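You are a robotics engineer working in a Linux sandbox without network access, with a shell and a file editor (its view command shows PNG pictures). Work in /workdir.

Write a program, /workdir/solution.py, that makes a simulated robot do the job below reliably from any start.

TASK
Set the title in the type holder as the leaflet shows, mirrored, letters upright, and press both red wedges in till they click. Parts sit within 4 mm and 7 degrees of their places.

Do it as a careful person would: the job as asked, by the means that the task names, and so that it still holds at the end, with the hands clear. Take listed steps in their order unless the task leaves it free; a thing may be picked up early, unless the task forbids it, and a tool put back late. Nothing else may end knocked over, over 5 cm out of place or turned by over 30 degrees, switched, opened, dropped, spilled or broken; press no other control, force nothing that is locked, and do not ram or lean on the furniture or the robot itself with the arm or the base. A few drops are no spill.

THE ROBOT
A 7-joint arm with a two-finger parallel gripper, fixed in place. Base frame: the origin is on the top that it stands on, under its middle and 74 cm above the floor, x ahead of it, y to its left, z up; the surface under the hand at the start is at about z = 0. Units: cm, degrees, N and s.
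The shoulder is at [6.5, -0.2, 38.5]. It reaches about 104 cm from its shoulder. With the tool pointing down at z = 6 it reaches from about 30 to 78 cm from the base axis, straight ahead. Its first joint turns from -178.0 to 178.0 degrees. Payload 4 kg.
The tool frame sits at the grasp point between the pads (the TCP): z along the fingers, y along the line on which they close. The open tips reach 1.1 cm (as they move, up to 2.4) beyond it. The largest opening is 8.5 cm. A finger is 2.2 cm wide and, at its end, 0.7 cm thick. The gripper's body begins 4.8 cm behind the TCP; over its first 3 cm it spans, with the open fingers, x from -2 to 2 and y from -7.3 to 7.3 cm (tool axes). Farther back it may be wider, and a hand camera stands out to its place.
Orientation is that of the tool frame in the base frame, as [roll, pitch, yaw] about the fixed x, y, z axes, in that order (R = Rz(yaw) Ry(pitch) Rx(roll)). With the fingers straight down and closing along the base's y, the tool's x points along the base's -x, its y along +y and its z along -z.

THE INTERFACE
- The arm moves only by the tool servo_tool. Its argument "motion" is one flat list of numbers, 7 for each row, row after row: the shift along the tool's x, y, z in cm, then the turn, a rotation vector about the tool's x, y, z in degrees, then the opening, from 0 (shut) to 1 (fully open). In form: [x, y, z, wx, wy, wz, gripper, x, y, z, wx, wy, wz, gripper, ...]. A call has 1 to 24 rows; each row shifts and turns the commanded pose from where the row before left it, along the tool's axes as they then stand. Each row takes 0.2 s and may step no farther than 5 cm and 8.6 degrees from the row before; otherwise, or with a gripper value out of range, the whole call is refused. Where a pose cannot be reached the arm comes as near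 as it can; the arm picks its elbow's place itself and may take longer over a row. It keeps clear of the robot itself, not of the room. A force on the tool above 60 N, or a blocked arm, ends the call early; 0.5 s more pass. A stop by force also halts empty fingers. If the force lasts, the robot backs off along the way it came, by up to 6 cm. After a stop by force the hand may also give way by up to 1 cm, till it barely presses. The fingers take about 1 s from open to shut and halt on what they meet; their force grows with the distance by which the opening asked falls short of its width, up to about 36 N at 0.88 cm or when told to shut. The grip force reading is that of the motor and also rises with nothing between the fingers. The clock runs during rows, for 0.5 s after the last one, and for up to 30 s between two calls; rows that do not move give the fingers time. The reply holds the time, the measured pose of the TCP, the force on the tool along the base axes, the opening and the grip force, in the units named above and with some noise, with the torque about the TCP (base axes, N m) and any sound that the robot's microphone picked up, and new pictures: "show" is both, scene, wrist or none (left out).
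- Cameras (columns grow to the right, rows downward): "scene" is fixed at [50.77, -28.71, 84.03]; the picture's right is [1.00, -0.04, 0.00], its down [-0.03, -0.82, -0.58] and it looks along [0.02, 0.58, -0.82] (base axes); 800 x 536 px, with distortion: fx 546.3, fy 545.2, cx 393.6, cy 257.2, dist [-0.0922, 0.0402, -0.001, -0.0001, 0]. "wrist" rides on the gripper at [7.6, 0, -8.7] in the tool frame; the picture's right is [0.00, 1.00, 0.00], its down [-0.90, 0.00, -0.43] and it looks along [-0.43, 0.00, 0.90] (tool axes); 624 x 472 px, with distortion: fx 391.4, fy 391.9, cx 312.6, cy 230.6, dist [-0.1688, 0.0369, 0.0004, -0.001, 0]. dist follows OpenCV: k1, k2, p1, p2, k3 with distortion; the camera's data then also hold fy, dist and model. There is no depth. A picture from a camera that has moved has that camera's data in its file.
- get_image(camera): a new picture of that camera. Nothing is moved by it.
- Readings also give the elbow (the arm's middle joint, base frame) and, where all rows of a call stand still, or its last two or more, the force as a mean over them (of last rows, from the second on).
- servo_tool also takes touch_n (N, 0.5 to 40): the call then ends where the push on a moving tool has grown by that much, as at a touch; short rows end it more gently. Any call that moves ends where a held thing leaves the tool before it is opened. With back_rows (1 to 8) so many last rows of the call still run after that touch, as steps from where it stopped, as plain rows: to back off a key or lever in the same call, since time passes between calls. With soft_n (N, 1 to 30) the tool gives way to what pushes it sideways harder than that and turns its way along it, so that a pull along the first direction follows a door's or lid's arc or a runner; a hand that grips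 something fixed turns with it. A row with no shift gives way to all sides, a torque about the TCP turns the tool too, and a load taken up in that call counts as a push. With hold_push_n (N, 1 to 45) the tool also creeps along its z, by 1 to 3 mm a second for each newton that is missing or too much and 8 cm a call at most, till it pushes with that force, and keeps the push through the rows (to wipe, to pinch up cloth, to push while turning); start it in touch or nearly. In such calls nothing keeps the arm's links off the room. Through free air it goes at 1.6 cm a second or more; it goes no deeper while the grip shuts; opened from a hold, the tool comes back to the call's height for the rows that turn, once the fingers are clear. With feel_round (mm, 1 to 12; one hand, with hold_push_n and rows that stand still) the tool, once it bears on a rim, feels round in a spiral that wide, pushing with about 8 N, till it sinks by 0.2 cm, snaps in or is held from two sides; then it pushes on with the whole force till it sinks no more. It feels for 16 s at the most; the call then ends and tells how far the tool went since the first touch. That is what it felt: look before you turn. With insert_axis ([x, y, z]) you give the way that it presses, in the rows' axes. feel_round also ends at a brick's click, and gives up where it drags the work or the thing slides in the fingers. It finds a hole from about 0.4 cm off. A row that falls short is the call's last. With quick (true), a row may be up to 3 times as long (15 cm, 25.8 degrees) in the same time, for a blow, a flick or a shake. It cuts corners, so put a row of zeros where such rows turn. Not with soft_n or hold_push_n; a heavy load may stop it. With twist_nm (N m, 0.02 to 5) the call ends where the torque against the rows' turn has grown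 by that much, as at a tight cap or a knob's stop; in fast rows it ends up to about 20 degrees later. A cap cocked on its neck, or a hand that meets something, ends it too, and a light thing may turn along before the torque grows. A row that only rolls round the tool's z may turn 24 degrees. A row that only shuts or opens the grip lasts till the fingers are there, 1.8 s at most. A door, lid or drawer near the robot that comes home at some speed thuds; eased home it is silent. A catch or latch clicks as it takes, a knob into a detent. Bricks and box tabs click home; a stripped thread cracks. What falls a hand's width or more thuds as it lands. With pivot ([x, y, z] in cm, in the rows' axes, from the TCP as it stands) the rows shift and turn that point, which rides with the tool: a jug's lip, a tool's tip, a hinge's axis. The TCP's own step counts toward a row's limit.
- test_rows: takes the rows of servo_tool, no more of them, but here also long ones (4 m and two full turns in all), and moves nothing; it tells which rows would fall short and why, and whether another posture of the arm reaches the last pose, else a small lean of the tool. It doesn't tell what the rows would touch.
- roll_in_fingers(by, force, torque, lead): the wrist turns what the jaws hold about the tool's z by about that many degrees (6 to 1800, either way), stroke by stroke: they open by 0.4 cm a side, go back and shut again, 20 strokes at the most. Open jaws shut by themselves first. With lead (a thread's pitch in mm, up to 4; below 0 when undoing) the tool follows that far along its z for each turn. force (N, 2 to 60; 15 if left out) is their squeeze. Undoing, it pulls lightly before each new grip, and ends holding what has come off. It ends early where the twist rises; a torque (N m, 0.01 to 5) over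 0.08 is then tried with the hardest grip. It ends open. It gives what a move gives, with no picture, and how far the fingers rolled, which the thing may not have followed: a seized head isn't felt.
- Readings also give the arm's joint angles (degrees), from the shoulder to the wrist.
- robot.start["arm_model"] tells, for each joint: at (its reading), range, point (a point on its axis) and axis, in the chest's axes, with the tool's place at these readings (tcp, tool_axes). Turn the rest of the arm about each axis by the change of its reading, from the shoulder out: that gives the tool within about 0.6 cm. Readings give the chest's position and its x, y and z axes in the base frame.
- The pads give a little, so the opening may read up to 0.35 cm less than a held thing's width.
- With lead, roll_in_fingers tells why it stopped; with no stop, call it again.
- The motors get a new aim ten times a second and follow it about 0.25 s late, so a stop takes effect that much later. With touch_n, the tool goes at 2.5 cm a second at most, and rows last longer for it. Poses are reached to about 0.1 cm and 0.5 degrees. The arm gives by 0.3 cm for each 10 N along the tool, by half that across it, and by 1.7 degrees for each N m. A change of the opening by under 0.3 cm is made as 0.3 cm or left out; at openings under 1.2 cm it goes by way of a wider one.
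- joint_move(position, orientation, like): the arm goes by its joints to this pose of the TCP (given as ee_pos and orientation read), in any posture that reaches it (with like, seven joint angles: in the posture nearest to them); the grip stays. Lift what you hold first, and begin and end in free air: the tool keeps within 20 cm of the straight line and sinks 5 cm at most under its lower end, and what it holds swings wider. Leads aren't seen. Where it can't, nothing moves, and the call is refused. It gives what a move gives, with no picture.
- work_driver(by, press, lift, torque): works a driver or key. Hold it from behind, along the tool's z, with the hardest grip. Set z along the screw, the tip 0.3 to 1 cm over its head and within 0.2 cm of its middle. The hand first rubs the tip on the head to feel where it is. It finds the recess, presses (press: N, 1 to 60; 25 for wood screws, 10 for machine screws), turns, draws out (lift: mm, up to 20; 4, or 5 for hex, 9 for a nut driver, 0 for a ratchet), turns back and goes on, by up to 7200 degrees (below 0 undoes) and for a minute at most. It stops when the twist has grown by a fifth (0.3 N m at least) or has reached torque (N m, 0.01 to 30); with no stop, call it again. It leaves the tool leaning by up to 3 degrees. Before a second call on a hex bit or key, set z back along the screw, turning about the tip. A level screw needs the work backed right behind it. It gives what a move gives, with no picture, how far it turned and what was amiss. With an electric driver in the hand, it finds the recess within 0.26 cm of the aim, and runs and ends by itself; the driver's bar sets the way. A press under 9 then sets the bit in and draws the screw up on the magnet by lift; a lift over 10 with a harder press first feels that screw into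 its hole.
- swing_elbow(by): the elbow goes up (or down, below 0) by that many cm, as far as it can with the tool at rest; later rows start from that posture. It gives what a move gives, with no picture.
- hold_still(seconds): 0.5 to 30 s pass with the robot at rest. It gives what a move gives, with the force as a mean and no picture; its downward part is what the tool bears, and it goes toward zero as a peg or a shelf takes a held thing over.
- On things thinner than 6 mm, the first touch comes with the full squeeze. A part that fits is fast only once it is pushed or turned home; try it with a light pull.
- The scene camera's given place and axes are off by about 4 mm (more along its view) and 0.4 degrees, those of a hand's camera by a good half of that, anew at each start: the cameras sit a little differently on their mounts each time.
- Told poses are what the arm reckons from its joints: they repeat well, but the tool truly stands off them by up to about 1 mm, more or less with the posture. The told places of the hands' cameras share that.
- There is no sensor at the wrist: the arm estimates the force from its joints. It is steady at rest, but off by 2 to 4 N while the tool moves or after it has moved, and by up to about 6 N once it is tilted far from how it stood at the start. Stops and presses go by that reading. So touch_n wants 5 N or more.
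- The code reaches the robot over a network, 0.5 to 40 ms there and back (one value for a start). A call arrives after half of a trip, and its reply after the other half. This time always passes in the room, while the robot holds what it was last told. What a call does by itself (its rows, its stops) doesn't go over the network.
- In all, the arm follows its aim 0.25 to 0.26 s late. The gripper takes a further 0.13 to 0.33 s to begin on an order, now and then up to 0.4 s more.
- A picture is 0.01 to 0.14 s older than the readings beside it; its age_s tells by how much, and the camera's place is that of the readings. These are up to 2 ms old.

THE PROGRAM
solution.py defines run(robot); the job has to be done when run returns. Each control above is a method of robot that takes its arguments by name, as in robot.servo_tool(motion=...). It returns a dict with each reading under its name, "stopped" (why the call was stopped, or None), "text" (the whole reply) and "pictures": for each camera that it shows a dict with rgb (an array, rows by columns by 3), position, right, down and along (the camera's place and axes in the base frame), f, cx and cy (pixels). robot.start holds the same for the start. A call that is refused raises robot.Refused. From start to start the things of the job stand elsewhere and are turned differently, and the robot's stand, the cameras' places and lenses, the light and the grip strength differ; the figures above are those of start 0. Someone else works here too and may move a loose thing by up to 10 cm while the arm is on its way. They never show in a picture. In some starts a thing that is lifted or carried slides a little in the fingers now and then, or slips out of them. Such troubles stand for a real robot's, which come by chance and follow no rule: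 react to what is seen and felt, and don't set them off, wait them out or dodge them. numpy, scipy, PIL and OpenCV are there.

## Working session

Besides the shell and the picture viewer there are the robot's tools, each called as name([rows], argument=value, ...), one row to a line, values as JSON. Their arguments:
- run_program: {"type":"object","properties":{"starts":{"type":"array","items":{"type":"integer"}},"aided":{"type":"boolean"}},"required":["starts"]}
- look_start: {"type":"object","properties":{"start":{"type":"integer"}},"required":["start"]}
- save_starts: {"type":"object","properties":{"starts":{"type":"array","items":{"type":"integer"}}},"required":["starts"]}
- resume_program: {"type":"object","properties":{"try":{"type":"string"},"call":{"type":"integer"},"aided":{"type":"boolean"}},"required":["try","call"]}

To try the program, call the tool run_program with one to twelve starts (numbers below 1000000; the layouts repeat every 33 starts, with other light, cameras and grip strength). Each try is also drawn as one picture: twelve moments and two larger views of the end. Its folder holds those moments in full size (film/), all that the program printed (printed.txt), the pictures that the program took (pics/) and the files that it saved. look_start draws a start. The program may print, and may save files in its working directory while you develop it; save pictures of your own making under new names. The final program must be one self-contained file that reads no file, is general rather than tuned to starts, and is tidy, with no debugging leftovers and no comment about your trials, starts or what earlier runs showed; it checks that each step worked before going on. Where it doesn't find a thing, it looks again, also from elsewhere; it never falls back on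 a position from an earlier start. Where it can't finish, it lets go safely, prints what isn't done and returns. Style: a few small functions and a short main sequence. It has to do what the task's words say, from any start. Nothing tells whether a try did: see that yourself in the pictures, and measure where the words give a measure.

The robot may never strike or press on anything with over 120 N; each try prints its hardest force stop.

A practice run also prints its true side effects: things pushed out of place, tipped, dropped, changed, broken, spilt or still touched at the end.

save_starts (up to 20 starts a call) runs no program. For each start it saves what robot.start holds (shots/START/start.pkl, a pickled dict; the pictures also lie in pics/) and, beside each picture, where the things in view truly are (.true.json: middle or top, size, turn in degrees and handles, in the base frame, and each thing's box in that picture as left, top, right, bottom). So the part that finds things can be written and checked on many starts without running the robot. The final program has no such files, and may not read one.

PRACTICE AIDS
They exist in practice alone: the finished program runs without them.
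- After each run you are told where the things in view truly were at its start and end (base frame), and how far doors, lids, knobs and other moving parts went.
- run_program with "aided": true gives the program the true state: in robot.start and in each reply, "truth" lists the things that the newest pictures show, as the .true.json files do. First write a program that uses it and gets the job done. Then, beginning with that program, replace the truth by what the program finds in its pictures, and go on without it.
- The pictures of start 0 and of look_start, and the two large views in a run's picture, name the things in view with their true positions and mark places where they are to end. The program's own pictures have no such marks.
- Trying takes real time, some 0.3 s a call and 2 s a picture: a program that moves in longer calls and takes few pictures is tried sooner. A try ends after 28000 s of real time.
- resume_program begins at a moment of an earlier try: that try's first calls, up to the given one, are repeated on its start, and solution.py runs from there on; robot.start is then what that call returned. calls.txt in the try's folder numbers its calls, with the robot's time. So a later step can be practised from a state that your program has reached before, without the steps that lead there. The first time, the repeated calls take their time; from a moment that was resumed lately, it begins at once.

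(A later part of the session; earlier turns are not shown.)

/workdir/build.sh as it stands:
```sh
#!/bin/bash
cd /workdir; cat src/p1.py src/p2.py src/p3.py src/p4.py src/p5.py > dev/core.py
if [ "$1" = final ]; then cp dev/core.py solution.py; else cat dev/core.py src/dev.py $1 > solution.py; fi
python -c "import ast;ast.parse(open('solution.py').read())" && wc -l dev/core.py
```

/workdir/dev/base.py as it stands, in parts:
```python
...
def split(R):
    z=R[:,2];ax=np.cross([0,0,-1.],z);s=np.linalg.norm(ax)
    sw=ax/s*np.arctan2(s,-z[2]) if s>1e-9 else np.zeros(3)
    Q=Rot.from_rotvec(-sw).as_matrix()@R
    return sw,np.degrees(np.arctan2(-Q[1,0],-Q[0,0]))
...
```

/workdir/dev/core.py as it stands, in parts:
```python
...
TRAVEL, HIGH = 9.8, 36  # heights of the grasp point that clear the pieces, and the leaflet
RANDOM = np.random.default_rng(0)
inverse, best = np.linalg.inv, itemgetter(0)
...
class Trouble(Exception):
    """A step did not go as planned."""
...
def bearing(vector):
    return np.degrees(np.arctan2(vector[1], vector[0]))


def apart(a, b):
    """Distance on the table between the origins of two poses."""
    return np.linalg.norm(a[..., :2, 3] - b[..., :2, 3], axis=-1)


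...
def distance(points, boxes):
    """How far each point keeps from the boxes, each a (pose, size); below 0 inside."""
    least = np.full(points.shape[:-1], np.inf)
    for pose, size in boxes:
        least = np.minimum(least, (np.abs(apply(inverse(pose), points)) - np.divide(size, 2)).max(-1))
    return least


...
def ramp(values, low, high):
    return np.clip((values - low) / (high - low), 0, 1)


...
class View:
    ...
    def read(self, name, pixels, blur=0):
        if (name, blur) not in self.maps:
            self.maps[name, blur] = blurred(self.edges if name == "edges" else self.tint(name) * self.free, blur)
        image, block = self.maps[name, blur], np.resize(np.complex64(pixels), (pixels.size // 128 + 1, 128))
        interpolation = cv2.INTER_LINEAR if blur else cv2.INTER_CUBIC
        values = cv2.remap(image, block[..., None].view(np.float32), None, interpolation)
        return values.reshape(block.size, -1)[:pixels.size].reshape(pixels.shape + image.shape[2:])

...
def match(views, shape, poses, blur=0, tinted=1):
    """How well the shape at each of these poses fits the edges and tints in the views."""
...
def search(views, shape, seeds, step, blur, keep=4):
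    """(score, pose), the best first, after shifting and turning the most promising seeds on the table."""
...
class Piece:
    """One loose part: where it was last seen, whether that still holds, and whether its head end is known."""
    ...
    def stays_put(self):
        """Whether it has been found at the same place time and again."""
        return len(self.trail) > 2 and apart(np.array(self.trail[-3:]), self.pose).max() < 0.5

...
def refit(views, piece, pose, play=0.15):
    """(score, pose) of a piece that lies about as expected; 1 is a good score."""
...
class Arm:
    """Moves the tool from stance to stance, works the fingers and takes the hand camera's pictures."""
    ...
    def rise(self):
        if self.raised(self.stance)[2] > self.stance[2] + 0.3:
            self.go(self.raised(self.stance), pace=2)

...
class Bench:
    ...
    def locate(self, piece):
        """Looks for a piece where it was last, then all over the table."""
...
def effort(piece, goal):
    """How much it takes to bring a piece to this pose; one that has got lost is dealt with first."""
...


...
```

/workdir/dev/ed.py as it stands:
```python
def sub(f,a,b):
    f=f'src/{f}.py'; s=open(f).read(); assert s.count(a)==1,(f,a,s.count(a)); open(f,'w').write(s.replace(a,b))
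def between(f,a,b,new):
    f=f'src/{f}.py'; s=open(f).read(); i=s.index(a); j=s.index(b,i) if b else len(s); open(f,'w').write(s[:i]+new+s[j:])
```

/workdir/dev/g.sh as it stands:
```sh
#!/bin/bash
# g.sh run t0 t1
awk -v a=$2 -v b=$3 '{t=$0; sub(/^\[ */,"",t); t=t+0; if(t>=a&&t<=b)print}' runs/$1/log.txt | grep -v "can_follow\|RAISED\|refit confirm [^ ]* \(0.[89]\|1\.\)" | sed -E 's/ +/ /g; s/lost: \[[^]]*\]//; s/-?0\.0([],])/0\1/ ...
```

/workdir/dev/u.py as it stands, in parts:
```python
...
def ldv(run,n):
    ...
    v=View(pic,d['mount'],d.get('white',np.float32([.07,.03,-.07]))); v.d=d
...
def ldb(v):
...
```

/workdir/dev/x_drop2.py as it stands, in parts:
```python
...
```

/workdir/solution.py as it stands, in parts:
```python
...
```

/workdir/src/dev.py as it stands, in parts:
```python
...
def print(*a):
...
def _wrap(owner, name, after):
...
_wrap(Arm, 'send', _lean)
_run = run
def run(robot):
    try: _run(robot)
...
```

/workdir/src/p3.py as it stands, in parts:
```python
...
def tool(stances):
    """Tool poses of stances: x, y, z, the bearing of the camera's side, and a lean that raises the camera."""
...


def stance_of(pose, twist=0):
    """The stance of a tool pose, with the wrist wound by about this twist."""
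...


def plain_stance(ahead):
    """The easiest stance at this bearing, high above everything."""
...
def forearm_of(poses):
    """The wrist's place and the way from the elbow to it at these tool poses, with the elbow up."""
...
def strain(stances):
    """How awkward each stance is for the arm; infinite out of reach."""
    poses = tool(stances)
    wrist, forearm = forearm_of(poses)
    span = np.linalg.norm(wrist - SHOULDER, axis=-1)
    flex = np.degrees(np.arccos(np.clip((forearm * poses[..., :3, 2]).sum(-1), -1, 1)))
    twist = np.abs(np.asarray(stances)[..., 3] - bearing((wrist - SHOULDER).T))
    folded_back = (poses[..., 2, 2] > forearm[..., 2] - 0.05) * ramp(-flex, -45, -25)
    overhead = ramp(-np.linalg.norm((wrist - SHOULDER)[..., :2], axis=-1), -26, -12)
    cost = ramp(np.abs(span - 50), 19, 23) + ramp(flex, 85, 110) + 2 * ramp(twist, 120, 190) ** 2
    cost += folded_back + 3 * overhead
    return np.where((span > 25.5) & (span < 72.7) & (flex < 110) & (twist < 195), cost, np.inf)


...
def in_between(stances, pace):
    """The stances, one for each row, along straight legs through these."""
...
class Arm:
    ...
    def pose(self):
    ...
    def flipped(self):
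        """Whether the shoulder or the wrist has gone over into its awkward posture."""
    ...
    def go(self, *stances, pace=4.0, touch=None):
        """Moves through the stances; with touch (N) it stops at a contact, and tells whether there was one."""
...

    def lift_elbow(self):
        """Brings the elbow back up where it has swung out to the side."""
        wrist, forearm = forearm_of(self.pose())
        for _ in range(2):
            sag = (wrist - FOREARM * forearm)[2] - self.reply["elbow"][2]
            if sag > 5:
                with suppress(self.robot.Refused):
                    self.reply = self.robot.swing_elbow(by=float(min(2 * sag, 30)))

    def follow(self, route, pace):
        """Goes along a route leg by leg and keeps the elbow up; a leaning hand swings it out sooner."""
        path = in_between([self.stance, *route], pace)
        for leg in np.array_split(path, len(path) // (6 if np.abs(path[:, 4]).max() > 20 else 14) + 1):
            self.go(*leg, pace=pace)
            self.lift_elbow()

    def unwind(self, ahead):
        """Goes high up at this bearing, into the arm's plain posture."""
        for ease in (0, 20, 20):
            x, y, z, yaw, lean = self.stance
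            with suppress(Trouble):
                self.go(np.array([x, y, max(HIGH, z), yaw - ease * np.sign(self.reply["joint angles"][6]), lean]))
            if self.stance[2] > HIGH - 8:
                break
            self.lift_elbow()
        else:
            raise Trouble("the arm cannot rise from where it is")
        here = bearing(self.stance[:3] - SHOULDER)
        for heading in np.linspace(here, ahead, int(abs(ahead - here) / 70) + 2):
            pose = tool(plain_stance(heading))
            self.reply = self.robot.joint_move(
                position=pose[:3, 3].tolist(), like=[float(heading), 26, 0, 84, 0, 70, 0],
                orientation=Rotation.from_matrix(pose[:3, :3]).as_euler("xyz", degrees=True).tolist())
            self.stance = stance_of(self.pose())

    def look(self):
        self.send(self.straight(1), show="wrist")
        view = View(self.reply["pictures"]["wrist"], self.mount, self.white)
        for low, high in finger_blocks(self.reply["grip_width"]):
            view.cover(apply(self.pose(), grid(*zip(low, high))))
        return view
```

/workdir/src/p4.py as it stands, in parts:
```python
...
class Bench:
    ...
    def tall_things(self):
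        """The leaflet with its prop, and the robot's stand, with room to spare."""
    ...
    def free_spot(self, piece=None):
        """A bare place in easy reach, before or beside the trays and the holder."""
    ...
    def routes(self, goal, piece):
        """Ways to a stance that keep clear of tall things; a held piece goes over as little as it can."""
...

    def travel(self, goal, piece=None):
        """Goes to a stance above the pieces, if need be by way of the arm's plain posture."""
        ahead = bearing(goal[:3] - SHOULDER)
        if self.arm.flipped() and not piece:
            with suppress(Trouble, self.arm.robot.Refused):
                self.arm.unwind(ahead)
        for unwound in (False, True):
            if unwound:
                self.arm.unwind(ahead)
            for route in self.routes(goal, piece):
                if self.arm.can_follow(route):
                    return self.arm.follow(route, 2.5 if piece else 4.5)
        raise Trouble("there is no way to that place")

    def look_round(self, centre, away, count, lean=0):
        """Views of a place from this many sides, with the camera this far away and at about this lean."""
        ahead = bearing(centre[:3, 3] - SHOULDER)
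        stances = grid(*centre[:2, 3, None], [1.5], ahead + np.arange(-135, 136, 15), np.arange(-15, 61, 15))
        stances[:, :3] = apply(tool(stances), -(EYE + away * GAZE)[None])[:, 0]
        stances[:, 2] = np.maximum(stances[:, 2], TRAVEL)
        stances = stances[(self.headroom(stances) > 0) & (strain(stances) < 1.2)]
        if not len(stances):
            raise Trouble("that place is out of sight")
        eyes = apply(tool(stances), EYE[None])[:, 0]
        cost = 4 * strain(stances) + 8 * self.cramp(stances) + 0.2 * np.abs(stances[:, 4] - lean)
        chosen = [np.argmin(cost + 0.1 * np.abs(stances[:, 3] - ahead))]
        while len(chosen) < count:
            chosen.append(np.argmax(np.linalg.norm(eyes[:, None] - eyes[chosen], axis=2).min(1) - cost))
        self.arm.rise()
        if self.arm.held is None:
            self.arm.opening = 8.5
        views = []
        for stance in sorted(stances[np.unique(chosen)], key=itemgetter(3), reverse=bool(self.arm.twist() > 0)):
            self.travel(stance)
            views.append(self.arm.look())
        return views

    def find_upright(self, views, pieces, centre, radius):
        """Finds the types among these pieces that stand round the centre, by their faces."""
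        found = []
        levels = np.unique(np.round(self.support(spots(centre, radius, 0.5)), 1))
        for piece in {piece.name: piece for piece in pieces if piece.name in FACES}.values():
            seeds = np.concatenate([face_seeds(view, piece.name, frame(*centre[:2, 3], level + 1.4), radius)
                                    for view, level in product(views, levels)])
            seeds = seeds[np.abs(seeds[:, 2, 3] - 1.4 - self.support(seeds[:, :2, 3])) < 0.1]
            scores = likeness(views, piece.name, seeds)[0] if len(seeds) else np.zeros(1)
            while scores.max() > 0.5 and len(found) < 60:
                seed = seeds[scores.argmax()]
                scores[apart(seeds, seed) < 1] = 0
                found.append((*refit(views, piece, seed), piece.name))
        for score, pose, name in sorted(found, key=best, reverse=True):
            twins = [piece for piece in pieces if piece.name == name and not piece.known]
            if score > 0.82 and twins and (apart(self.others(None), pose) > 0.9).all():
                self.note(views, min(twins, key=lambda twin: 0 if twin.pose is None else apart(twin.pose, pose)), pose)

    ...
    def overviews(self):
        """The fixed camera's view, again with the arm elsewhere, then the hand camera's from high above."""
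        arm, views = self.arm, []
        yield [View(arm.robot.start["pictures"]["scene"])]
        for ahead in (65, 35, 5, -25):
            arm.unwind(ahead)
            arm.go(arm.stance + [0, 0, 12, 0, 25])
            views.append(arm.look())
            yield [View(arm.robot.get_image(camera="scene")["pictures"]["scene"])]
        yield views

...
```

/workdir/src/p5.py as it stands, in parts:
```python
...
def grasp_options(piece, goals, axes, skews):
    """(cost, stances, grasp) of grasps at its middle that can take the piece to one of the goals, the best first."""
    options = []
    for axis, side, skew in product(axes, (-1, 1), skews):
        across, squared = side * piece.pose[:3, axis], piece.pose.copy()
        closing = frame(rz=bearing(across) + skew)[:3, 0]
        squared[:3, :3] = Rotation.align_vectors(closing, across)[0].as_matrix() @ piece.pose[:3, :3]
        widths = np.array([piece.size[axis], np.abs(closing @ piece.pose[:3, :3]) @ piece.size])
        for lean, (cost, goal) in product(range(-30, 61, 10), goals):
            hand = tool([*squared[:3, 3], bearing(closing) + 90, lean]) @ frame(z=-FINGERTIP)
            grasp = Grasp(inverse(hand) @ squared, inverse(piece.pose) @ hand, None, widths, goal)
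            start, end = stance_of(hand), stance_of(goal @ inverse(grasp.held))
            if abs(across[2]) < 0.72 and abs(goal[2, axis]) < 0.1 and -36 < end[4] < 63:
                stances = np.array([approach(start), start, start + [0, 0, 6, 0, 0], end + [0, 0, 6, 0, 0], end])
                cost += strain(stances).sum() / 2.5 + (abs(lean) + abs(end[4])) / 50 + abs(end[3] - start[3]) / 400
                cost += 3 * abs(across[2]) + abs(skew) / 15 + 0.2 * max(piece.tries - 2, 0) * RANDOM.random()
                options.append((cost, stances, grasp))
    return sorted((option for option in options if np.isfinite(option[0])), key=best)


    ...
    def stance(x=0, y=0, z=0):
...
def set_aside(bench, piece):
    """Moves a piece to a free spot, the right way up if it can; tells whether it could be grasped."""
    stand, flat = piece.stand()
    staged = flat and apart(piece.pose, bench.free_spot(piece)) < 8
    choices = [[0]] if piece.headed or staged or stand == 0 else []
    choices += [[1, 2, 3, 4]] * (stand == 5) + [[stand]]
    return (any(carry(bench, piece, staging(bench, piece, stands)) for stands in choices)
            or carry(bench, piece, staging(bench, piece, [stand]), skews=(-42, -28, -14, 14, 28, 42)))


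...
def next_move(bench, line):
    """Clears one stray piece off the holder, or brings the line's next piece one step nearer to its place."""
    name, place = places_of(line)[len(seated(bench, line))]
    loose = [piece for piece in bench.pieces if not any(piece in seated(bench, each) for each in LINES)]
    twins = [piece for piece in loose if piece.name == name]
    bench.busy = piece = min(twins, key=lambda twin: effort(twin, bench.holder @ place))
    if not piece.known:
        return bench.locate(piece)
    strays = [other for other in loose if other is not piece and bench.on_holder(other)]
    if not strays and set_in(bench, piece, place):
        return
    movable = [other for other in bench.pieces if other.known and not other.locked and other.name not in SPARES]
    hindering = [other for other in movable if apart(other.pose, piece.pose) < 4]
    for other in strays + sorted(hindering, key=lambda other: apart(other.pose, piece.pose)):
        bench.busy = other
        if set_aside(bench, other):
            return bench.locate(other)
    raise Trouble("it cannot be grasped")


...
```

```bash
cd /workdir && python - <<'E'
exec(open('dev/ed.py').read())
between('p3','    def lift_elbow(','    def unwind','''    def lift_elbow(self):
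        """Brings the elbow back up where it has swung out to the side; tells whether it is fairly high."""
        wrist, forearm = forearm_of(self.pose())
        top = (wrist - FOREARM * forearm)[2]
        for _ in range(2):
            sag = top - self.reply["elbow"][2]
            if sag > 4:
                with suppress(self.robot.Refused):
                    self.reply = self.robot.swing_elbow(by=float(min(2 * sag, 30)))
        return self.reply["elbow"][2] > top - 8

''')
between('p3','            pose = tool(plain_stance(heading))','    def look(self)','''            pose = tool(plain_stance(heading))
            with suppress(self.robot.Refused):
                self.reply = self.robot.joint_move(
                    position=pose[:3, 3].tolist(), like=[float(heading), 26, 0, 84, 0, 70, 0],
                    orientation=Rotation.from_matrix(pose[:3, :3]).as_euler("xyz", degrees=True).tolist())
                self.stance = stance_of(self.pose())

''')
sub('p3','''        here = bearing(self.stance[:3] - SHOULDER)
''','''        here, ahead = np.minimum((bearing(self.stance[:3] - SHOULDER), ahead), POST)
''')
sub('p1','''RANDOM = np''','''POST = 85  # the bearing beyond which the post on the robot's stand is in the arm's way
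RANDOM = np''')
sub('p3','''    twist = np.abs(np.asarray(stances)[..., 3] - bearing((wrist - SHOULDER).T))
''','''    swing = bearing((wrist - SHOULDER).T)
    twist = np.abs(np.asarray(stances)[..., 3] - swing)
''')
sub('p3','cost += folded_back + 3 * overhead','cost += folded_back + 3 * overhead + 2 * ramp(swing, POST, POST + 30)')
between('p4','    def travel(','    def look_round','''    def follow(self, route, pace):
        """Goes along a route leg by leg; gives up where the elbow stays swung out towards a tall thing."""
        arm, path = self.arm, in_between([self.arm.stance, *route], pace)
        rows = 6 if np.abs(path[:, 4]).max() > 20 else 14  # a leaning hand swings the elbow out sooner
        for leg in np.array_split(path, len(path) // rows + 1):
            arm.go(*leg, pace=pace)
            if not arm.lift_elbow():
                forearm = np.linspace(forearm_of(arm.pose())[0], arm.reply["elbow"], 8)
                if distance(forearm, self.tall_things()).min() < 13:
                    return False
        return True

    def travel(self, goal, piece=None):
        """Goes to a stance above the pieces, if need be by way of the arm's plain posture."""
        for unwind in (self.arm.flipped() and not piece, True):
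            if unwind:
                with suppress(Trouble):
                    self.arm.unwind(bearing(goal[:3] - SHOULDER))
            route = next(filter(self.arm.can_follow, self.routes(goal, piece)), None)
            if route and self.follow(route, 2.5 if piece else 4.5):
                return
        raise Trouble("there is no way to that place")

''')
# grasps after repeated failure
sub('p5','''    options = []
    for axis''','''    options, whims = [], 4 * piece.stays_put() * RANDOM.random(3)  # after failures, other grasps get a chance
    for axis''')
sub('p5','''                cost += 3 * abs(across[2]) + abs(skew) / 15 + 0.2 * max(piece.tries - 2, 0) * RANDOM.random()
''','''                cost += 3 * abs(across[2]) + abs(skew) / 15
                cost += whims[axis] + 0.2 * max(piece.tries - 2, 0) * RANDOM.random()
''')
sub('p5','''    staged = flat and apart(piece.pose, bench.free_spot(piece)) < 8
    choices = [[0]] if piece.headed or staged or stand == 0 else []
''','''    staged = apart(piece.pose, bench.free_spot(piece)) < 8
    choices = [[0]] if flat and (piece.headed or staged) else []
''')
between('p5','    movable = [other','        bench.busy = other','''    wanted = strays or [piece]
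    movable = [other for other in bench.pieces if other.known and not other.locked and other.name not in SPARES]
    hindering = [other for other in movable if other not in wanted and apart(other.pose, wanted[0].pose) < 4.6]
    hindering.sort(key=lambda other: apart(other.pose, wanted[0].pose))
    for other in sorted(wanted + hindering, key=Piece.stays_put):
''')
E
sed -n '/^def next_move/,/^def work_on_line/p' src/p5.py; sed -n '/def unwind/,/def look/p' src/p3.py
```

```text
def next_move(bench, line):
    """Clears one stray piece off the holder, or brings the line's next piece one step nearer to its place."""
    name, place = places_of(line)[len(seated(bench, line))]
    loose = [piece for piece in bench.pieces if not any(piece in seated(bench, each) for each in LINES)]
    twins = [piece for piece in loose if piece.name == name]
    bench.busy = piece = min(twins, key=lambda twin: effort(twin, bench.holder @ place))
    if not piece.known:
        return bench.locate(piece)
    strays = [other for other in loose if other is not piece and bench.on_holder(other)]
    if not strays and set_in(bench, piece, place):
        return
    wanted = strays or [piece]
    movable = [other for other in bench.pieces if other.known and not other.locked and other.name not in SPARES]
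    hindering = [other for other in movable if other not in wanted and apart(other.pose, wanted[0].pose) < 4.6]
    hindering.sort(key=lambda other: apart(other.pose, wanted[0].pose))
    for other in sorted(wanted + hindering, key=Piece.stays_put):
        bench.busy = other
        if set_aside(bench, other):
            return bench.locate(other)
    raise Trouble("it cannot be grasped")


def work_on_line(bench, line):
    def unwind(self, ahead):
        """Goes high up at this bearing, into the arm's plain posture."""
        for ease in (0, 20, 20):
            x, y, z, yaw, lean = self.stance
            with suppress(Trouble):
                self.go(np.array([x, y, max(HIGH, z), yaw - ease * np.sign(self.reply["joint angles"][6]), lean]))
            if self.stance[2] > HIGH - 8:
                break
            self.lift_elbow()
        else:
            raise Trouble("the arm cannot rise from where it is")
        here, ahead = np.minimum((bearing(self.stance[:3] - SHOULDER), ahead), POST)
        for heading in np.linspace(here, ahead, int(abs(ahead - here) / 70) + 2):
            pose = tool(plain_stance(heading))
            with suppress(self.robot.Refused):
                self.reply = self.robot.joint_move(
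                    position=pose[:3, 3].tolist(), like=[float(heading), 26, 0, 84, 0, 70, 0],
                    orientation=Rotation.from_matrix(pose[:3, :3]).as_euler("xyz", degrees=True).tolist())
                self.stance = stance_of(self.pose())

    def look(self):
```

```bash
cd /workdir && python - <<'E'
exec(open('dev/ed.py').read())
sub('p4','arm.go(arm.stance + [0, 0, 12, 0, 25])','arm.go(plain_stance(ahead) + [0, 0, 12, 0, 25])')
s=open('src/dev.py').read()
s=s.replace("_run = run\n","_wrap(Bench, 'follow', lambda r, b, *a: None if r else 'NEAR gave up %s J%s' % (b.arm.stance.round(), b.arm.reply['joint angles']))\n_run = run\n")
open('src/dev.py','w').write(s)
E
echo "_LIMIT = 700" > dev/x_lim.py; ./build.sh dev/x_lim.py; awk '$2>172 && $2<180' runs/033_start64/calls.txt
```

```text
1339 dev/core.py
81 173.6 s servo_tool
82 174.9 s servo_tool
83 175.1 s test_rows
84 177.1 s servo_tool
85 177.8 s servo_tool
86 177.9 s test_rows
```

```bash
cd /workdir && cat > dev/x_res.py <<'E'
_LIMIT = 900
_run2 = run
def run(robot):
    if 'scene' not in (robot.start.get('pictures') or {}):
        a = Arm(robot); a.rise(); a.unwind(70)
        robot.start.update(a.reply); robot.start['pictures'] = robot.get_image(camera='scene')['pictures']
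    _run2(robot)
E
./build.sh dev/x_res.py
```

```text
1339 dev/core.py
```

resume_program(try="033_start64", call=82, aided=true)

```text
start 64: the program ran to its end; ended at 901 s after 423 calls; force stops 0; side effects: none; picture: runs/035_start64/film.png
truly, at the start (base frame, cm): type holder middle [33.4, 8.6, 1.2], turned -118.0 degrees; letter m type middle [40.0, 24.0, 1.9], turned -97.0 degrees; letter i type middle [33.9, 24.9, 1.9], turned -94.0 degrees; letter n type middle [28.6, 31.0, 1.9], turned -97.0 degrees; letter u type middle [34.7, 30.1, 1.9], turned -96.0 degrees; letter t type middle [41.6, 34.2, 1.9], turned -94.0 degrees; letter e type middle [29.4, 36.2, 1.9], turned -103.0 degrees; letter s type middle [40.8, 29.1, 1.9], turned -103.0 degrees; spacer block middle [34.0, -13.4, 1.8], turned -96.0 degrees; figure two type middle [33.2, -18.5, 1.9], turned -94.0 degrees; figure zero type middle [22.6, -6.3, 1.9], turned -96.0 degrees; figure two type middle [27.9, -12.4, 1.9], turned -97.0 degrees; figure six type middle [34.9, -8.2, 1.9], turned -105.0 degrees; spacer block middle [27.1, -17.5, 1.8], turned -105.0 degrees; locking wedge middle [21.8, -11.4, 2.2], turned -99.0 degrees; locking wedge middle [21.7, -24.3, 0.7], turned -19.0 degrees
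truly, at the end (base frame, cm): type holder middle [33.4, 8.6, 1.2], turned -118.0 degrees; letter m type middle [33.3, 2.6, 2.8], turned -118.0 degrees; letter i type middle [35.1, 6.5, 2.4], turned -28.0 degrees; letter n type middle [28.6, 31.0, 1.9], turned -97.0 degrees; letter u type middle [34.7, 30.1, 1.9], turned -96.0 degrees; letter t type middle [41.6, 34.2, 1.9], turned -94.0 degrees; letter e type middle [29.4, 36.2, 1.9], turned -103.0 degrees; letter s type middle [40.8, 29.1, 1.9], turned -103.0 degrees; spacer block middle [34.0, -13.4, 1.8], turned -96.0 degrees; figure two type middle [33.2, -18.5, 1.9], turned -94.0 degrees; figure zero type middle [22.6, -6.3, 1.9], turned -96.0 degrees; figure two type middle [27.9, -12.4, 1.9], turned -97.0 degrees; figure six type middle [34.9, -8.2, 1.9], turned -105.0 degrees; spacer block middle [27.1, -17.5, 1.8], turned -105.0 degrees; locking wedge middle [21.8, -11.4, 2.2], turned -99.0 degrees; locking wedge middle [21.7, -24.3, 0.7], turned -19.0 degrees
olution.py", line 1413, in _watch
    if arm.reply['clock'] > _LIMIT or _S.get('f', 0) > 30: raise _Abort()
                                                           ^^^^^^^^^^^^^^
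<run_path>._Abort
```

```bash
cd /workdir && dev/g.sh 035_start64 0 900 | grep -v "note [NUTES0-9Rsw]" | head -50
```

```text
[ 0 v0] send LOGError AttributeError("'NoneType' object has no attribute 'leaflet'") 4s
[ 0 v0] unwind 70 20s
[ 187 v0] find_holder 0.89 (35.20 7.83 1.20 y-117 up) 
[ 187 v0] find_leaflet 0.32 (55.28 6.98 13.20 y-97 up[0, 0.87, 0.5]) 
[ 191 v0] unwind 65 5s
[ 193 v1] find_holder 0.90 (35.21 7.83 1.20 y-117 up) 
[ 193 v1] find_leaflet 0.34 (54.67 7.12 13.20 y-98 up[0, 0.87, 0.5]) 
[ 199 v1] unwind 35 9s
[ 201 v2] find_holder 0.89 (35.20 7.83 1.20 y-118 up) 
[ 201 v2] find_leaflet 0.90 (55.33 6.98 13.20 y-97 up[0, 0.87, 0.5]) 
[ 207 v2] unwind 15 10s
[ 209 v3] find_holder 1.07 (33.42 8.52 1.20 y-118 up) 
[ 240 v9] calibrate 0.69 [ 0.06 -0.02 -0.2 ] (33.42 8.61 1.20 y-118 up) 
[ 240 v9] get_bearings red [[23.0, -13.0], [22.0, -24.0]] 111s
[ 257 v12] nobox wedge 0.24 (44.87 25.79 2.30 y-8 up[0, 1.0, 0]) TRUE d[-23.07 -37.19 -0.1 ] y-99 t0
[ 257 v12] nobox spacer 0.33 (32.46 17.07 3.30 y-120 up[0, 1.0, 0]) TRUE d[ 1.54 -30.47 -1.5 ] y-96 t0
[ 257 v12] nobox wedge 0.25 (45.24 28.20 2.30 y-10 up[0, -1.0, 0]) TRUE d[-23.44 -39.6 -0.1 ] y-99 t0
[ 257 v12] survey [34.88 30.25] r13  57s
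[ 301 v15] survey [ 28.27 -12.66] r13  85s
[ 336 v18] note I (24.46 22.99 2.80 y-99 up) headed=True fit 0.13 TRUE d[ 10.64 -16.49 -0.4 ] y-28 t90 
[ 336 v18] note M (33.33 2.67 2.80 y-118 up) headed=True fit 0.62 TRUE d[-0.03 -0.07 0. ] y-118 t0 
[ 336 v18] survey [35.4 8.35] r15  61s
[ 336 v18] plan_grasp I w1.8+1.4 held[-0.4 0. 3.08] [ 25. 25. 5. 81. -30.] -> [ 35. 6. 5. 62. -30.] 
[ 354 v19] refit confirm I 0.04 d[-0.26 -0.12] -20.4 TRUE d[ 10.72 -16.77 -0.4 ] y-28 t90 
[ 354 v19] PRINT I: it is no longer where it was
[ 366 v22] nobox I 0.21 (24.41 30.20 1.90 y81 up[-1.0, 0, 0]) TRUE d[ 10.69 -23.7 0.5 ] y-28 t90
[ 366 v22] survey [24.46 22.99] r8  25s
[ 382 v25] nobox I 0.39 (33.70 14.10 1.90 y62 up[-1.0, 0, 0]) TRUE d[ 1.4 -7.6 0.5] y-28 t90
[ 382 v25] survey [24.46 22.99] r14  32s
[ 401 v28] nobox I 0.28 (28.84 29.66 1.90 y93 up) TRUE d[ 6.26 -23.16 0.5 ] y-28 t90
[ 401 v28] survey [18.18 30.83] r15  37s
[ 420 v31] nobox I 0.27 (49.95 20.30 0.90 y164 up[0, 1.0, 0]) TRUE d[-14.85 -13.8 1.5 ] y-28 t90
[ 420 v31] survey [38.01 28.22] r15  38s
[ 435 v34] nobox I 0.32 (29.06 5.21 1.90 y62 up[-1.0, 0, 0]) TRUE d[6.04 1.29 0.5 ] y-28 t90
[ 435 v34] survey [15.57 11. ] r15  33s
[ 455 v37] note I (24.04 23.08 2.80 y-99 up) headed=True fit 0.16 TRUE d[ 11.06 -16.58 -0.4 ] y-28 t90 
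[ 455 v37] survey [35.4 8.39] r15  37s
[ 455 v37] plan_grasp I w1.8+1.4 held[-0.4 0. 3.08] [ 24. 25. 5. 81. -30.] -> [ 35. 6. 5. 62. -30.] 
[ 464 v38] refit confirm I 0.05 d[ 0.22 -0.4 ] -42.4 TRUE d[ 11.49 -16.43 -0.4 ] y-28 t90 
[ 464 v38] PRINT I: it is no longer where it was
[ 476 v41] nobox I 0.21 (31.20 21.33 0.90 y-99 up[0, 1.0, 0]) TRUE d[ 3.9 -14.83 1.5 ] y-28 t90
[ 476 v41] survey [24.04 23.08] r8  26s
[ 492 v44] nobox I 0.44 (34.63 28.77 1.90 y87 up) TRUE d[ 0.47 -22.27 0.5 ] y-28 t90
[ 492 v44] survey [24.04 23.08] r14  30s
[ 508 v47] nobox I 0.22 (24.10 30.38 2.30 y170 up[-0.9, 0.43, 0.01]) TRUE d[ 11. -23.88 0.1 ] y-28 t90
[ 508 v47] survey [24.46 22.99] r8  29s
[ 524 v50] nobox I 0.38 (33.70 14.10 1.90 y62 up[-1.0, 0, 0]) TRUE d[ 1.4 -7.6 0.5] y-28 t90
[ 524 v50] survey [24.46 22.99] r14  32s
[ 546 v53] nobox I 0.20 (30.19 22.96 1.40 y-99 up[0, 1.0, 0]) TRUE d[ 4.91 -16.46 1. ] y-28 t90
[ 546 v53] survey [18.18 30.83] r15  37s
```

```bash
cd /workdir && python - <<'E'
import glob,re,numpy as np
good=[];bad=[]
for f in sorted(glob.glob('runs/02[2-9]*/log.txt')+glob.glob('runs/03*/log.txt')):
    for l in open(f):
        m=re.search(r'note (\w) \(([^)]*) up\) headed=\w+ fit (\S+) TRUE d\[([^\]]*)\]',l)
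        if m:
            d=max(abs(float(x)) for x in m[4].split()); (good if d<.35 else bad).append((float(m[3]),m[1],m[2],f[5:18],l[:12],round(d,1)))
good.sort();bad.sort()
print(len(good),len(bad)); [print(g) for g in good[:8]]; print(); [print(b) for b in bad]
print([g for g in good if g[1]=='I'][:3])
E
```

```text
818 5
(0.53, '2', '27.96 -12.35 1.90 y-97', '022_start64/l', '[ 101 v13] n', 0.1)
(0.54, 'S', '34.17 68.48 1.90 y-97', '029_start160/', '[  58 v10] n', 0.0)
(0.55, 'U', '27.96 68.73 1.90 y-89', '029_start160/', '[  58 v10] n', 0.0)
(0.56, 'S', '24.05 35.35 1.90 y-4', '028_start255/', '[ 100 v13] n', 0.1)
(0.57, '2', '32.07 20.33 1.90 y-87', '029_start160/', '[ 102 v13] n', 0.1)
(0.57, '2', '67.10 29.09 1.90 y4', '028_start255/', '[  57 v10] n', 0.1)
(0.58, '2', '26.10 25.80 1.90 y-90', '029_start160/', '[ 102 v13] n', 0.0)
(0.58, '2', '27.86 67.36 1.90 y89', '028_start210/', '[  96 v13] n', 0.1)

(0.06, 'I', '37.52 1.50 2.80 y34', '030_start289/', '[ 218 v24] n', 10.2)
(0.12, 'I', '24.46 23.05 2.80 y-99', '035_start64/l', '[ 598 v62] n', 16.6)
(0.13, 'I', '24.46 22.99 2.80 y-99', '035_start64/l', '[ 336 v18] n', 16.5)
(0.16, 'I', '24.04 23.08 2.80 y-99', '035_start64/l', '[ 455 v37] n', 16.6)
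(0.17, 'I', '24.02 23.08 2.80 y-99', '035_start64/l', '[ 750 v87] n', 16.6)
[(0.59, 'I', '32.46 14.42 1.90 y57', '029_start296/', '[ 100 v13] n', 0.1), (0.59, 'I', '33.13 16.31 1.90 y64', '033_start282/', '[  96 v13] n', 0.0), (0.61, 'I', '27.75 63.54 1.90 y-88', '029_start160/', '[  58 v10] n', 0.1)]
```

```bash
cd /workdir && cat > dev/t.py <<'E'
exec(open('dev/core.py').read());exec(open('dev/u.py').read())
for d in sorted(glob.glob('runs/028*')):
    run=d[5:]; import re
    n=[int(re.match(r'\[ *\d+ v(\d+)',l)[1]) for l in open(d+'/log.txt') if '] press ok' in l][0]
    V=[ldv(run,k) for k in (n-2,n-1,n)]; b=ldb(V[-1])
    print(run,' '.join('%s %.2f'%(p.name,match(V,p.shape,p.pose[None],.7)[0]) for p in b.pieces[:7]))
E
python dev/t.py
```

```text
028_start210 M 0.72 I 0.43 N 0.45 U 0.49 T 0.35 E 0.45 S 0.36
028_start214 M 0.70 I 0.43 N 0.49 U 0.53 T 0.42 E 0.56 S 0.43
028_start216 M 0.58 I 0.43 N 0.40 U 0.40 T 0.33 E 0.42 S 0.39
028_start224 M 0.73 I 0.55 N 0.59 U 0.59 T 0.44 E 0.53 S 0.52
028_start229 M 0.56 I 0.38 N 0.47 U 0.41 T 0.38 E 0.45 S 0.35
028_start242 M 0.72 I 0.48 N 0.49 U 0.51 T 0.37 E 0.52 S 0.49
028_start248 M 0.71 I 0.42 N 0.46 U 0.43 T 0.28 E 0.47 S 0.37
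028_start255 M 0.50 I 0.42 N 0.46 U 0.44 T 0.37 E 0.45 S 0.41
028_start271 M 0.65 I 0.48 N 0.52 U 0.49 T 0.52 E 0.52 S 0.34
028_start282 M 0.55 I 0.40 N 0.44 U 0.40 T 0.32 E 0.45 S 0.42
028_start294 M 0.75 I 0.49 N 0.46 U 0.45 T 0.33 E 0.43 S 0.47
028_start64 M 0.60 I 0.45 N 0.45 U 0.42 T 0.41 E 0.44 S 0.45
```

```bash
cd /workdir && python - <<'E'
exec(open('dev/ed.py').read())
sub('p4','''                found.append((*refit(views, piece, seed), piece.name))
''','''                score, pose = refit(views, piece, seed)
                mere_rim = piece.name == "I" and match(views, piece.shape, pose[None], 0.7)[0] < 0.28
                found.append((0 if mere_rim else score, pose, piece.name))
''')
E
./build.sh dev/x_res.py
```

```text
1341 dev/core.py
```

resume_program(try="033_start64", call=82, aided=true)

```text
start 64: the program ran to its end; ended at 900 s after 413 calls; force stops 0; side effects: none; picture: runs/036_start64/film.png
truly, at the start (base frame, cm): type holder middle [33.4, 8.6, 1.2], turned -118.0 degrees; letter m type middle [40.0, 24.0, 1.9], turned -97.0 degrees; letter i type middle [33.9, 24.9, 1.9], turned -94.0 degrees; letter n type middle [28.6, 31.0, 1.9], turned -97.0 degrees; letter u type middle [34.7, 30.1, 1.9], turned -96.0 degrees; letter t type middle [41.6, 34.2, 1.9], turned -94.0 degrees; letter e type middle [29.4, 36.2, 1.9], turned -103.0 degrees; letter s type middle [40.8, 29.1, 1.9], turned -103.0 degrees; spacer block middle [34.0, -13.4, 1.8], turned -96.0 degrees; figure two type middle [33.2, -18.5, 1.9], turned -94.0 degrees; figure zero type middle [22.6, -6.3, 1.9], turned -96.0 degrees; figure two type middle [27.9, -12.4, 1.9], turned -97.0 degrees; figure six type middle [34.9, -8.2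, 1.9], turned -105.0 degrees; spacer block middle [27.1, -17.5, 1.8], turned -105.0 degrees; locking wedge middle [21.8, -11.4, 2.2], turned -99.0 degrees; locking wedge middle [21.7, -24.3, 0.7], turned -19.0 degrees
truly, at the end (base frame, cm): type holder middle [33.4, 8.6, 1.2], turned -118.0 degrees; letter m type middle [33.3, 2.6, 2.8], turned -118.0 degrees; letter i type middle [34.1, 4.0, 2.8], turned -118.0 degrees; letter n type middle [34.8, 5.3, 2.8], turned -118.0 degrees; letter u type middle [33.2, 19.8, 2.1], turned 62.0 degrees; letter t type middle [41.6, 34.2, 1.9], turned -94.0 degrees; letter e type middle [29.4, 36.2, 1.9], turned -103.0 degrees; letter s type middle [40.8, 29.1, 1.9], turned -103.0 degrees; spacer block middle [34.0, -13.4, 1.8], turned -96.0 degrees; figure two type middle [33.2, -18.5, 1.9], turned -94.0 degrees; figure zero type middle [22.6, -6.3, 1.9], turned -96.0 degrees; figure two type middle [27.9, -12.4, 1.9], turned -97.0 degrees; figure six type middle [34.9, -8.2, 1.9], turned -105.0 degrees; spacer block middle [27.1, -17.5, 1.8], turned -105.0 degrees; locking wedge middle [21.8, -11.4, 2.2], turned -99.0 degrees; locking wedge middle [21.7, -24.3, 0.7], turned -19.0 degrees
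olution.py", line 1415, in _watch
    if arm.reply['clock'] > _LIMIT or _S.get('f', 0) > 30: raise _Abort()
                                                           ^^^^^^^^^^^^^^
<run_path>._Abort
```

```bash
cd /workdir && dev/g.sh 036_start64 300 900 | grep -v "note [NUTES0-9Rsw]" | head -40
```

```text
[ 332 v18] note M (35.09 6.49 2.80 y-115 up[0, 0, -1.0]) headed=True fit 0.76 TRUE d[-1.79 -3.89 0. ] y-118 t0 
[ 332 v18] survey [35.41 8.34] r15  58s
[ 332 v18] plan_grasp M None 
[ 332 v18] plan_grasp M w1.8+1.4 held[-0.8 0. 2.48] [34. 5. 5. 65. 60.] -> [ 18. 43. 3. -13. -30.] 
[ 369 v19] PRINT M: the fingers did not close on it
[ 390 v22] note M (33.33 2.59 2.80 y-118 up) headed=True fit 0.83 TRUE d[-0.03 0.01 0. ] y-118 t0 
[ 390 v22] survey [35.09 6.49] r8  34s
[ 408 v25] refit confirm M 0.79 d[-0.03 0.01] -0.2 TRUE d[-0.07 -0.05 0. ] y-118 t0 
[ 408 v25] note I (35.29 6.47 2.40 y-25 up[0.81, -0.59, -0.04]) headed=False fit 1.24 TRUE d[ 0.01 0.13 -0. ] y-28 t90 
[ 408 v25] survey [35.38 8.35] r15  33s
[ 408 v25] plan_grasp I w2.8+0.7 held[ 0.3 -0. 2.18] [ 36. 6. 4. -29. -30.] -> [16. 43. 3. 77. 6.] 12s
[ 437 v26] go touch 0.52 above F[2.4, 1.7, 0.4] 6s
[ 437 v26] PRINT I: the fingers met something
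[ 451 v29] note I (35.28 6.45 2.50 y-24 up[0.8, -0.6, -0.05]) headed=True fit 1.29 TRUE d[ 0.02 0.15 -0.1 ] y-28 t90 
[ 451 v29] survey [35.29 6.47] r8  25s
[ 451 v29] plan_grasp I w2.8+0.7 held[0.3 0. 2.18] [ 36. 6. 5. -28. -30.] -> [ 16. 44. 3. -58. 7.] 10s
[ 476 v30] go touch 0.43 above F[0, 0.6, 2.8] 5s
[ 476 v30] PRINT I: the fingers met something
[ 490 v33] note I (35.29 6.51 2.50 y-27 up[0.8, -0.6, -0.03]) headed=True fit 1.31 TRUE d[ 0.01 0.09 -0.1 ] y-28 t90 
[ 490 v33] survey [35.28 6.45] r8  24s
[ 490 v33] plan_grasp M w1.8+1.4 held[ 0.4 -0. 2.68] [ 34. 4. 5. 62. -30.] -> [ 16. 44. 4. 77. -30.] 
[ 505 v34] pick M w1.79 J[ 16 48 -14 117 36 48 2] 28s
[ 520 v34] put_down M (15.81 43.19 1.44 y-103 up) 34s
[ 536 v37] note M (15.76 43.20 1.40 y-103 up) headed=True fit 1.09 TRUE d[-0.06 -0. -0. ] y-103 t0 
[ 536 v37] survey [15.81 43.19] r8  29s
[ 536 v37] plan_grasp I w1.8+1.7 held[0. 0. 2.48] [35. 7. 5. 60. 0.] -> [ 29. 50. 3. -25. 2.] 6s
[ 558 v38] PRINT I: the fingers did not close on it
[ 559 v38] plan_grasp M w1.8+1.4 held[-0. 0. 2.68] [ 16. 44. 4. 77. -10.] -> [ 34. 3. 5. 62. -10.] 
[ 571 v39] pick M w1.79 J[ 61 53 -26 95 27 50 -23] 21s
[ 588 v41] insert M known=True off[-0.03 0.02 0. ] J[ 6 40 -12 132 45 21 3] 42s
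[ 600 v44] note I (35.72 6.39 2.30 y-28 up[0, -1.0, 0]) headed=True fit 1.20 TRUE d[-0.02 0.11 0. ] y-28 t90 
[ 600 v44] survey [35.29 6.51] r8  24s
[ 600 v44] plan_grasp M w1.8+1.4 held[0.4 0. 2.68] [ 34. 4. 5. 62. -30.] -> [ 17. 44. 4. 32. -30.] 
[ 618 v45] pick M w1.79 J[ 14 49 -16 117 39 49 -1] 29s
[ 632 v45] put_down M (15.88 43.19 1.56 y-148 up) 31s
[ 647 v48] note M (15.84 43.19 1.40 y-148 up) headed=True fit 1.09 TRUE d[-0.04 0.01 0. ] y-148 t0 
[ 647 v48] survey [15.88 43.19] r8  23s
[ 647 v48] plan_grasp I w1.0+1.4 held[-1.2 0. 2.78] [ 37. 8. 5. -118. 60.] -> [ 29. 51. 3. 22. -30.] 4s
[ 680 v49] pick I w0.99 J[ 37 69 0 85 -157 -84 12] 52s
[ 698 v49] put_down I (26.78 49.74 1.43 y113 up) 40s
```

```bash
cd /workdir && python - <<'E'
exec(open('dev/ed.py').read())
sub('p2','self.pose).max() < 0.5','self.pose).max() < 0.35')
sub('p5','''    bench.busy = piece = min(twins, key=lambda twin: effort(twin, bench.holder @ place))
    if not piece.known:
        return bench.locate(piece)
''','''    piece = min(twins, key=lambda twin: effort(twin, bench.holder @ place)) if bench.busy.known else bench.busy
    bench.busy = piece
    if not piece.known:
        return bench.locate(piece)
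''')
E
./build.sh dev/x_drop2.py; awk 'length>120' dev/core.py
```

```text
1342 dev/core.py
```

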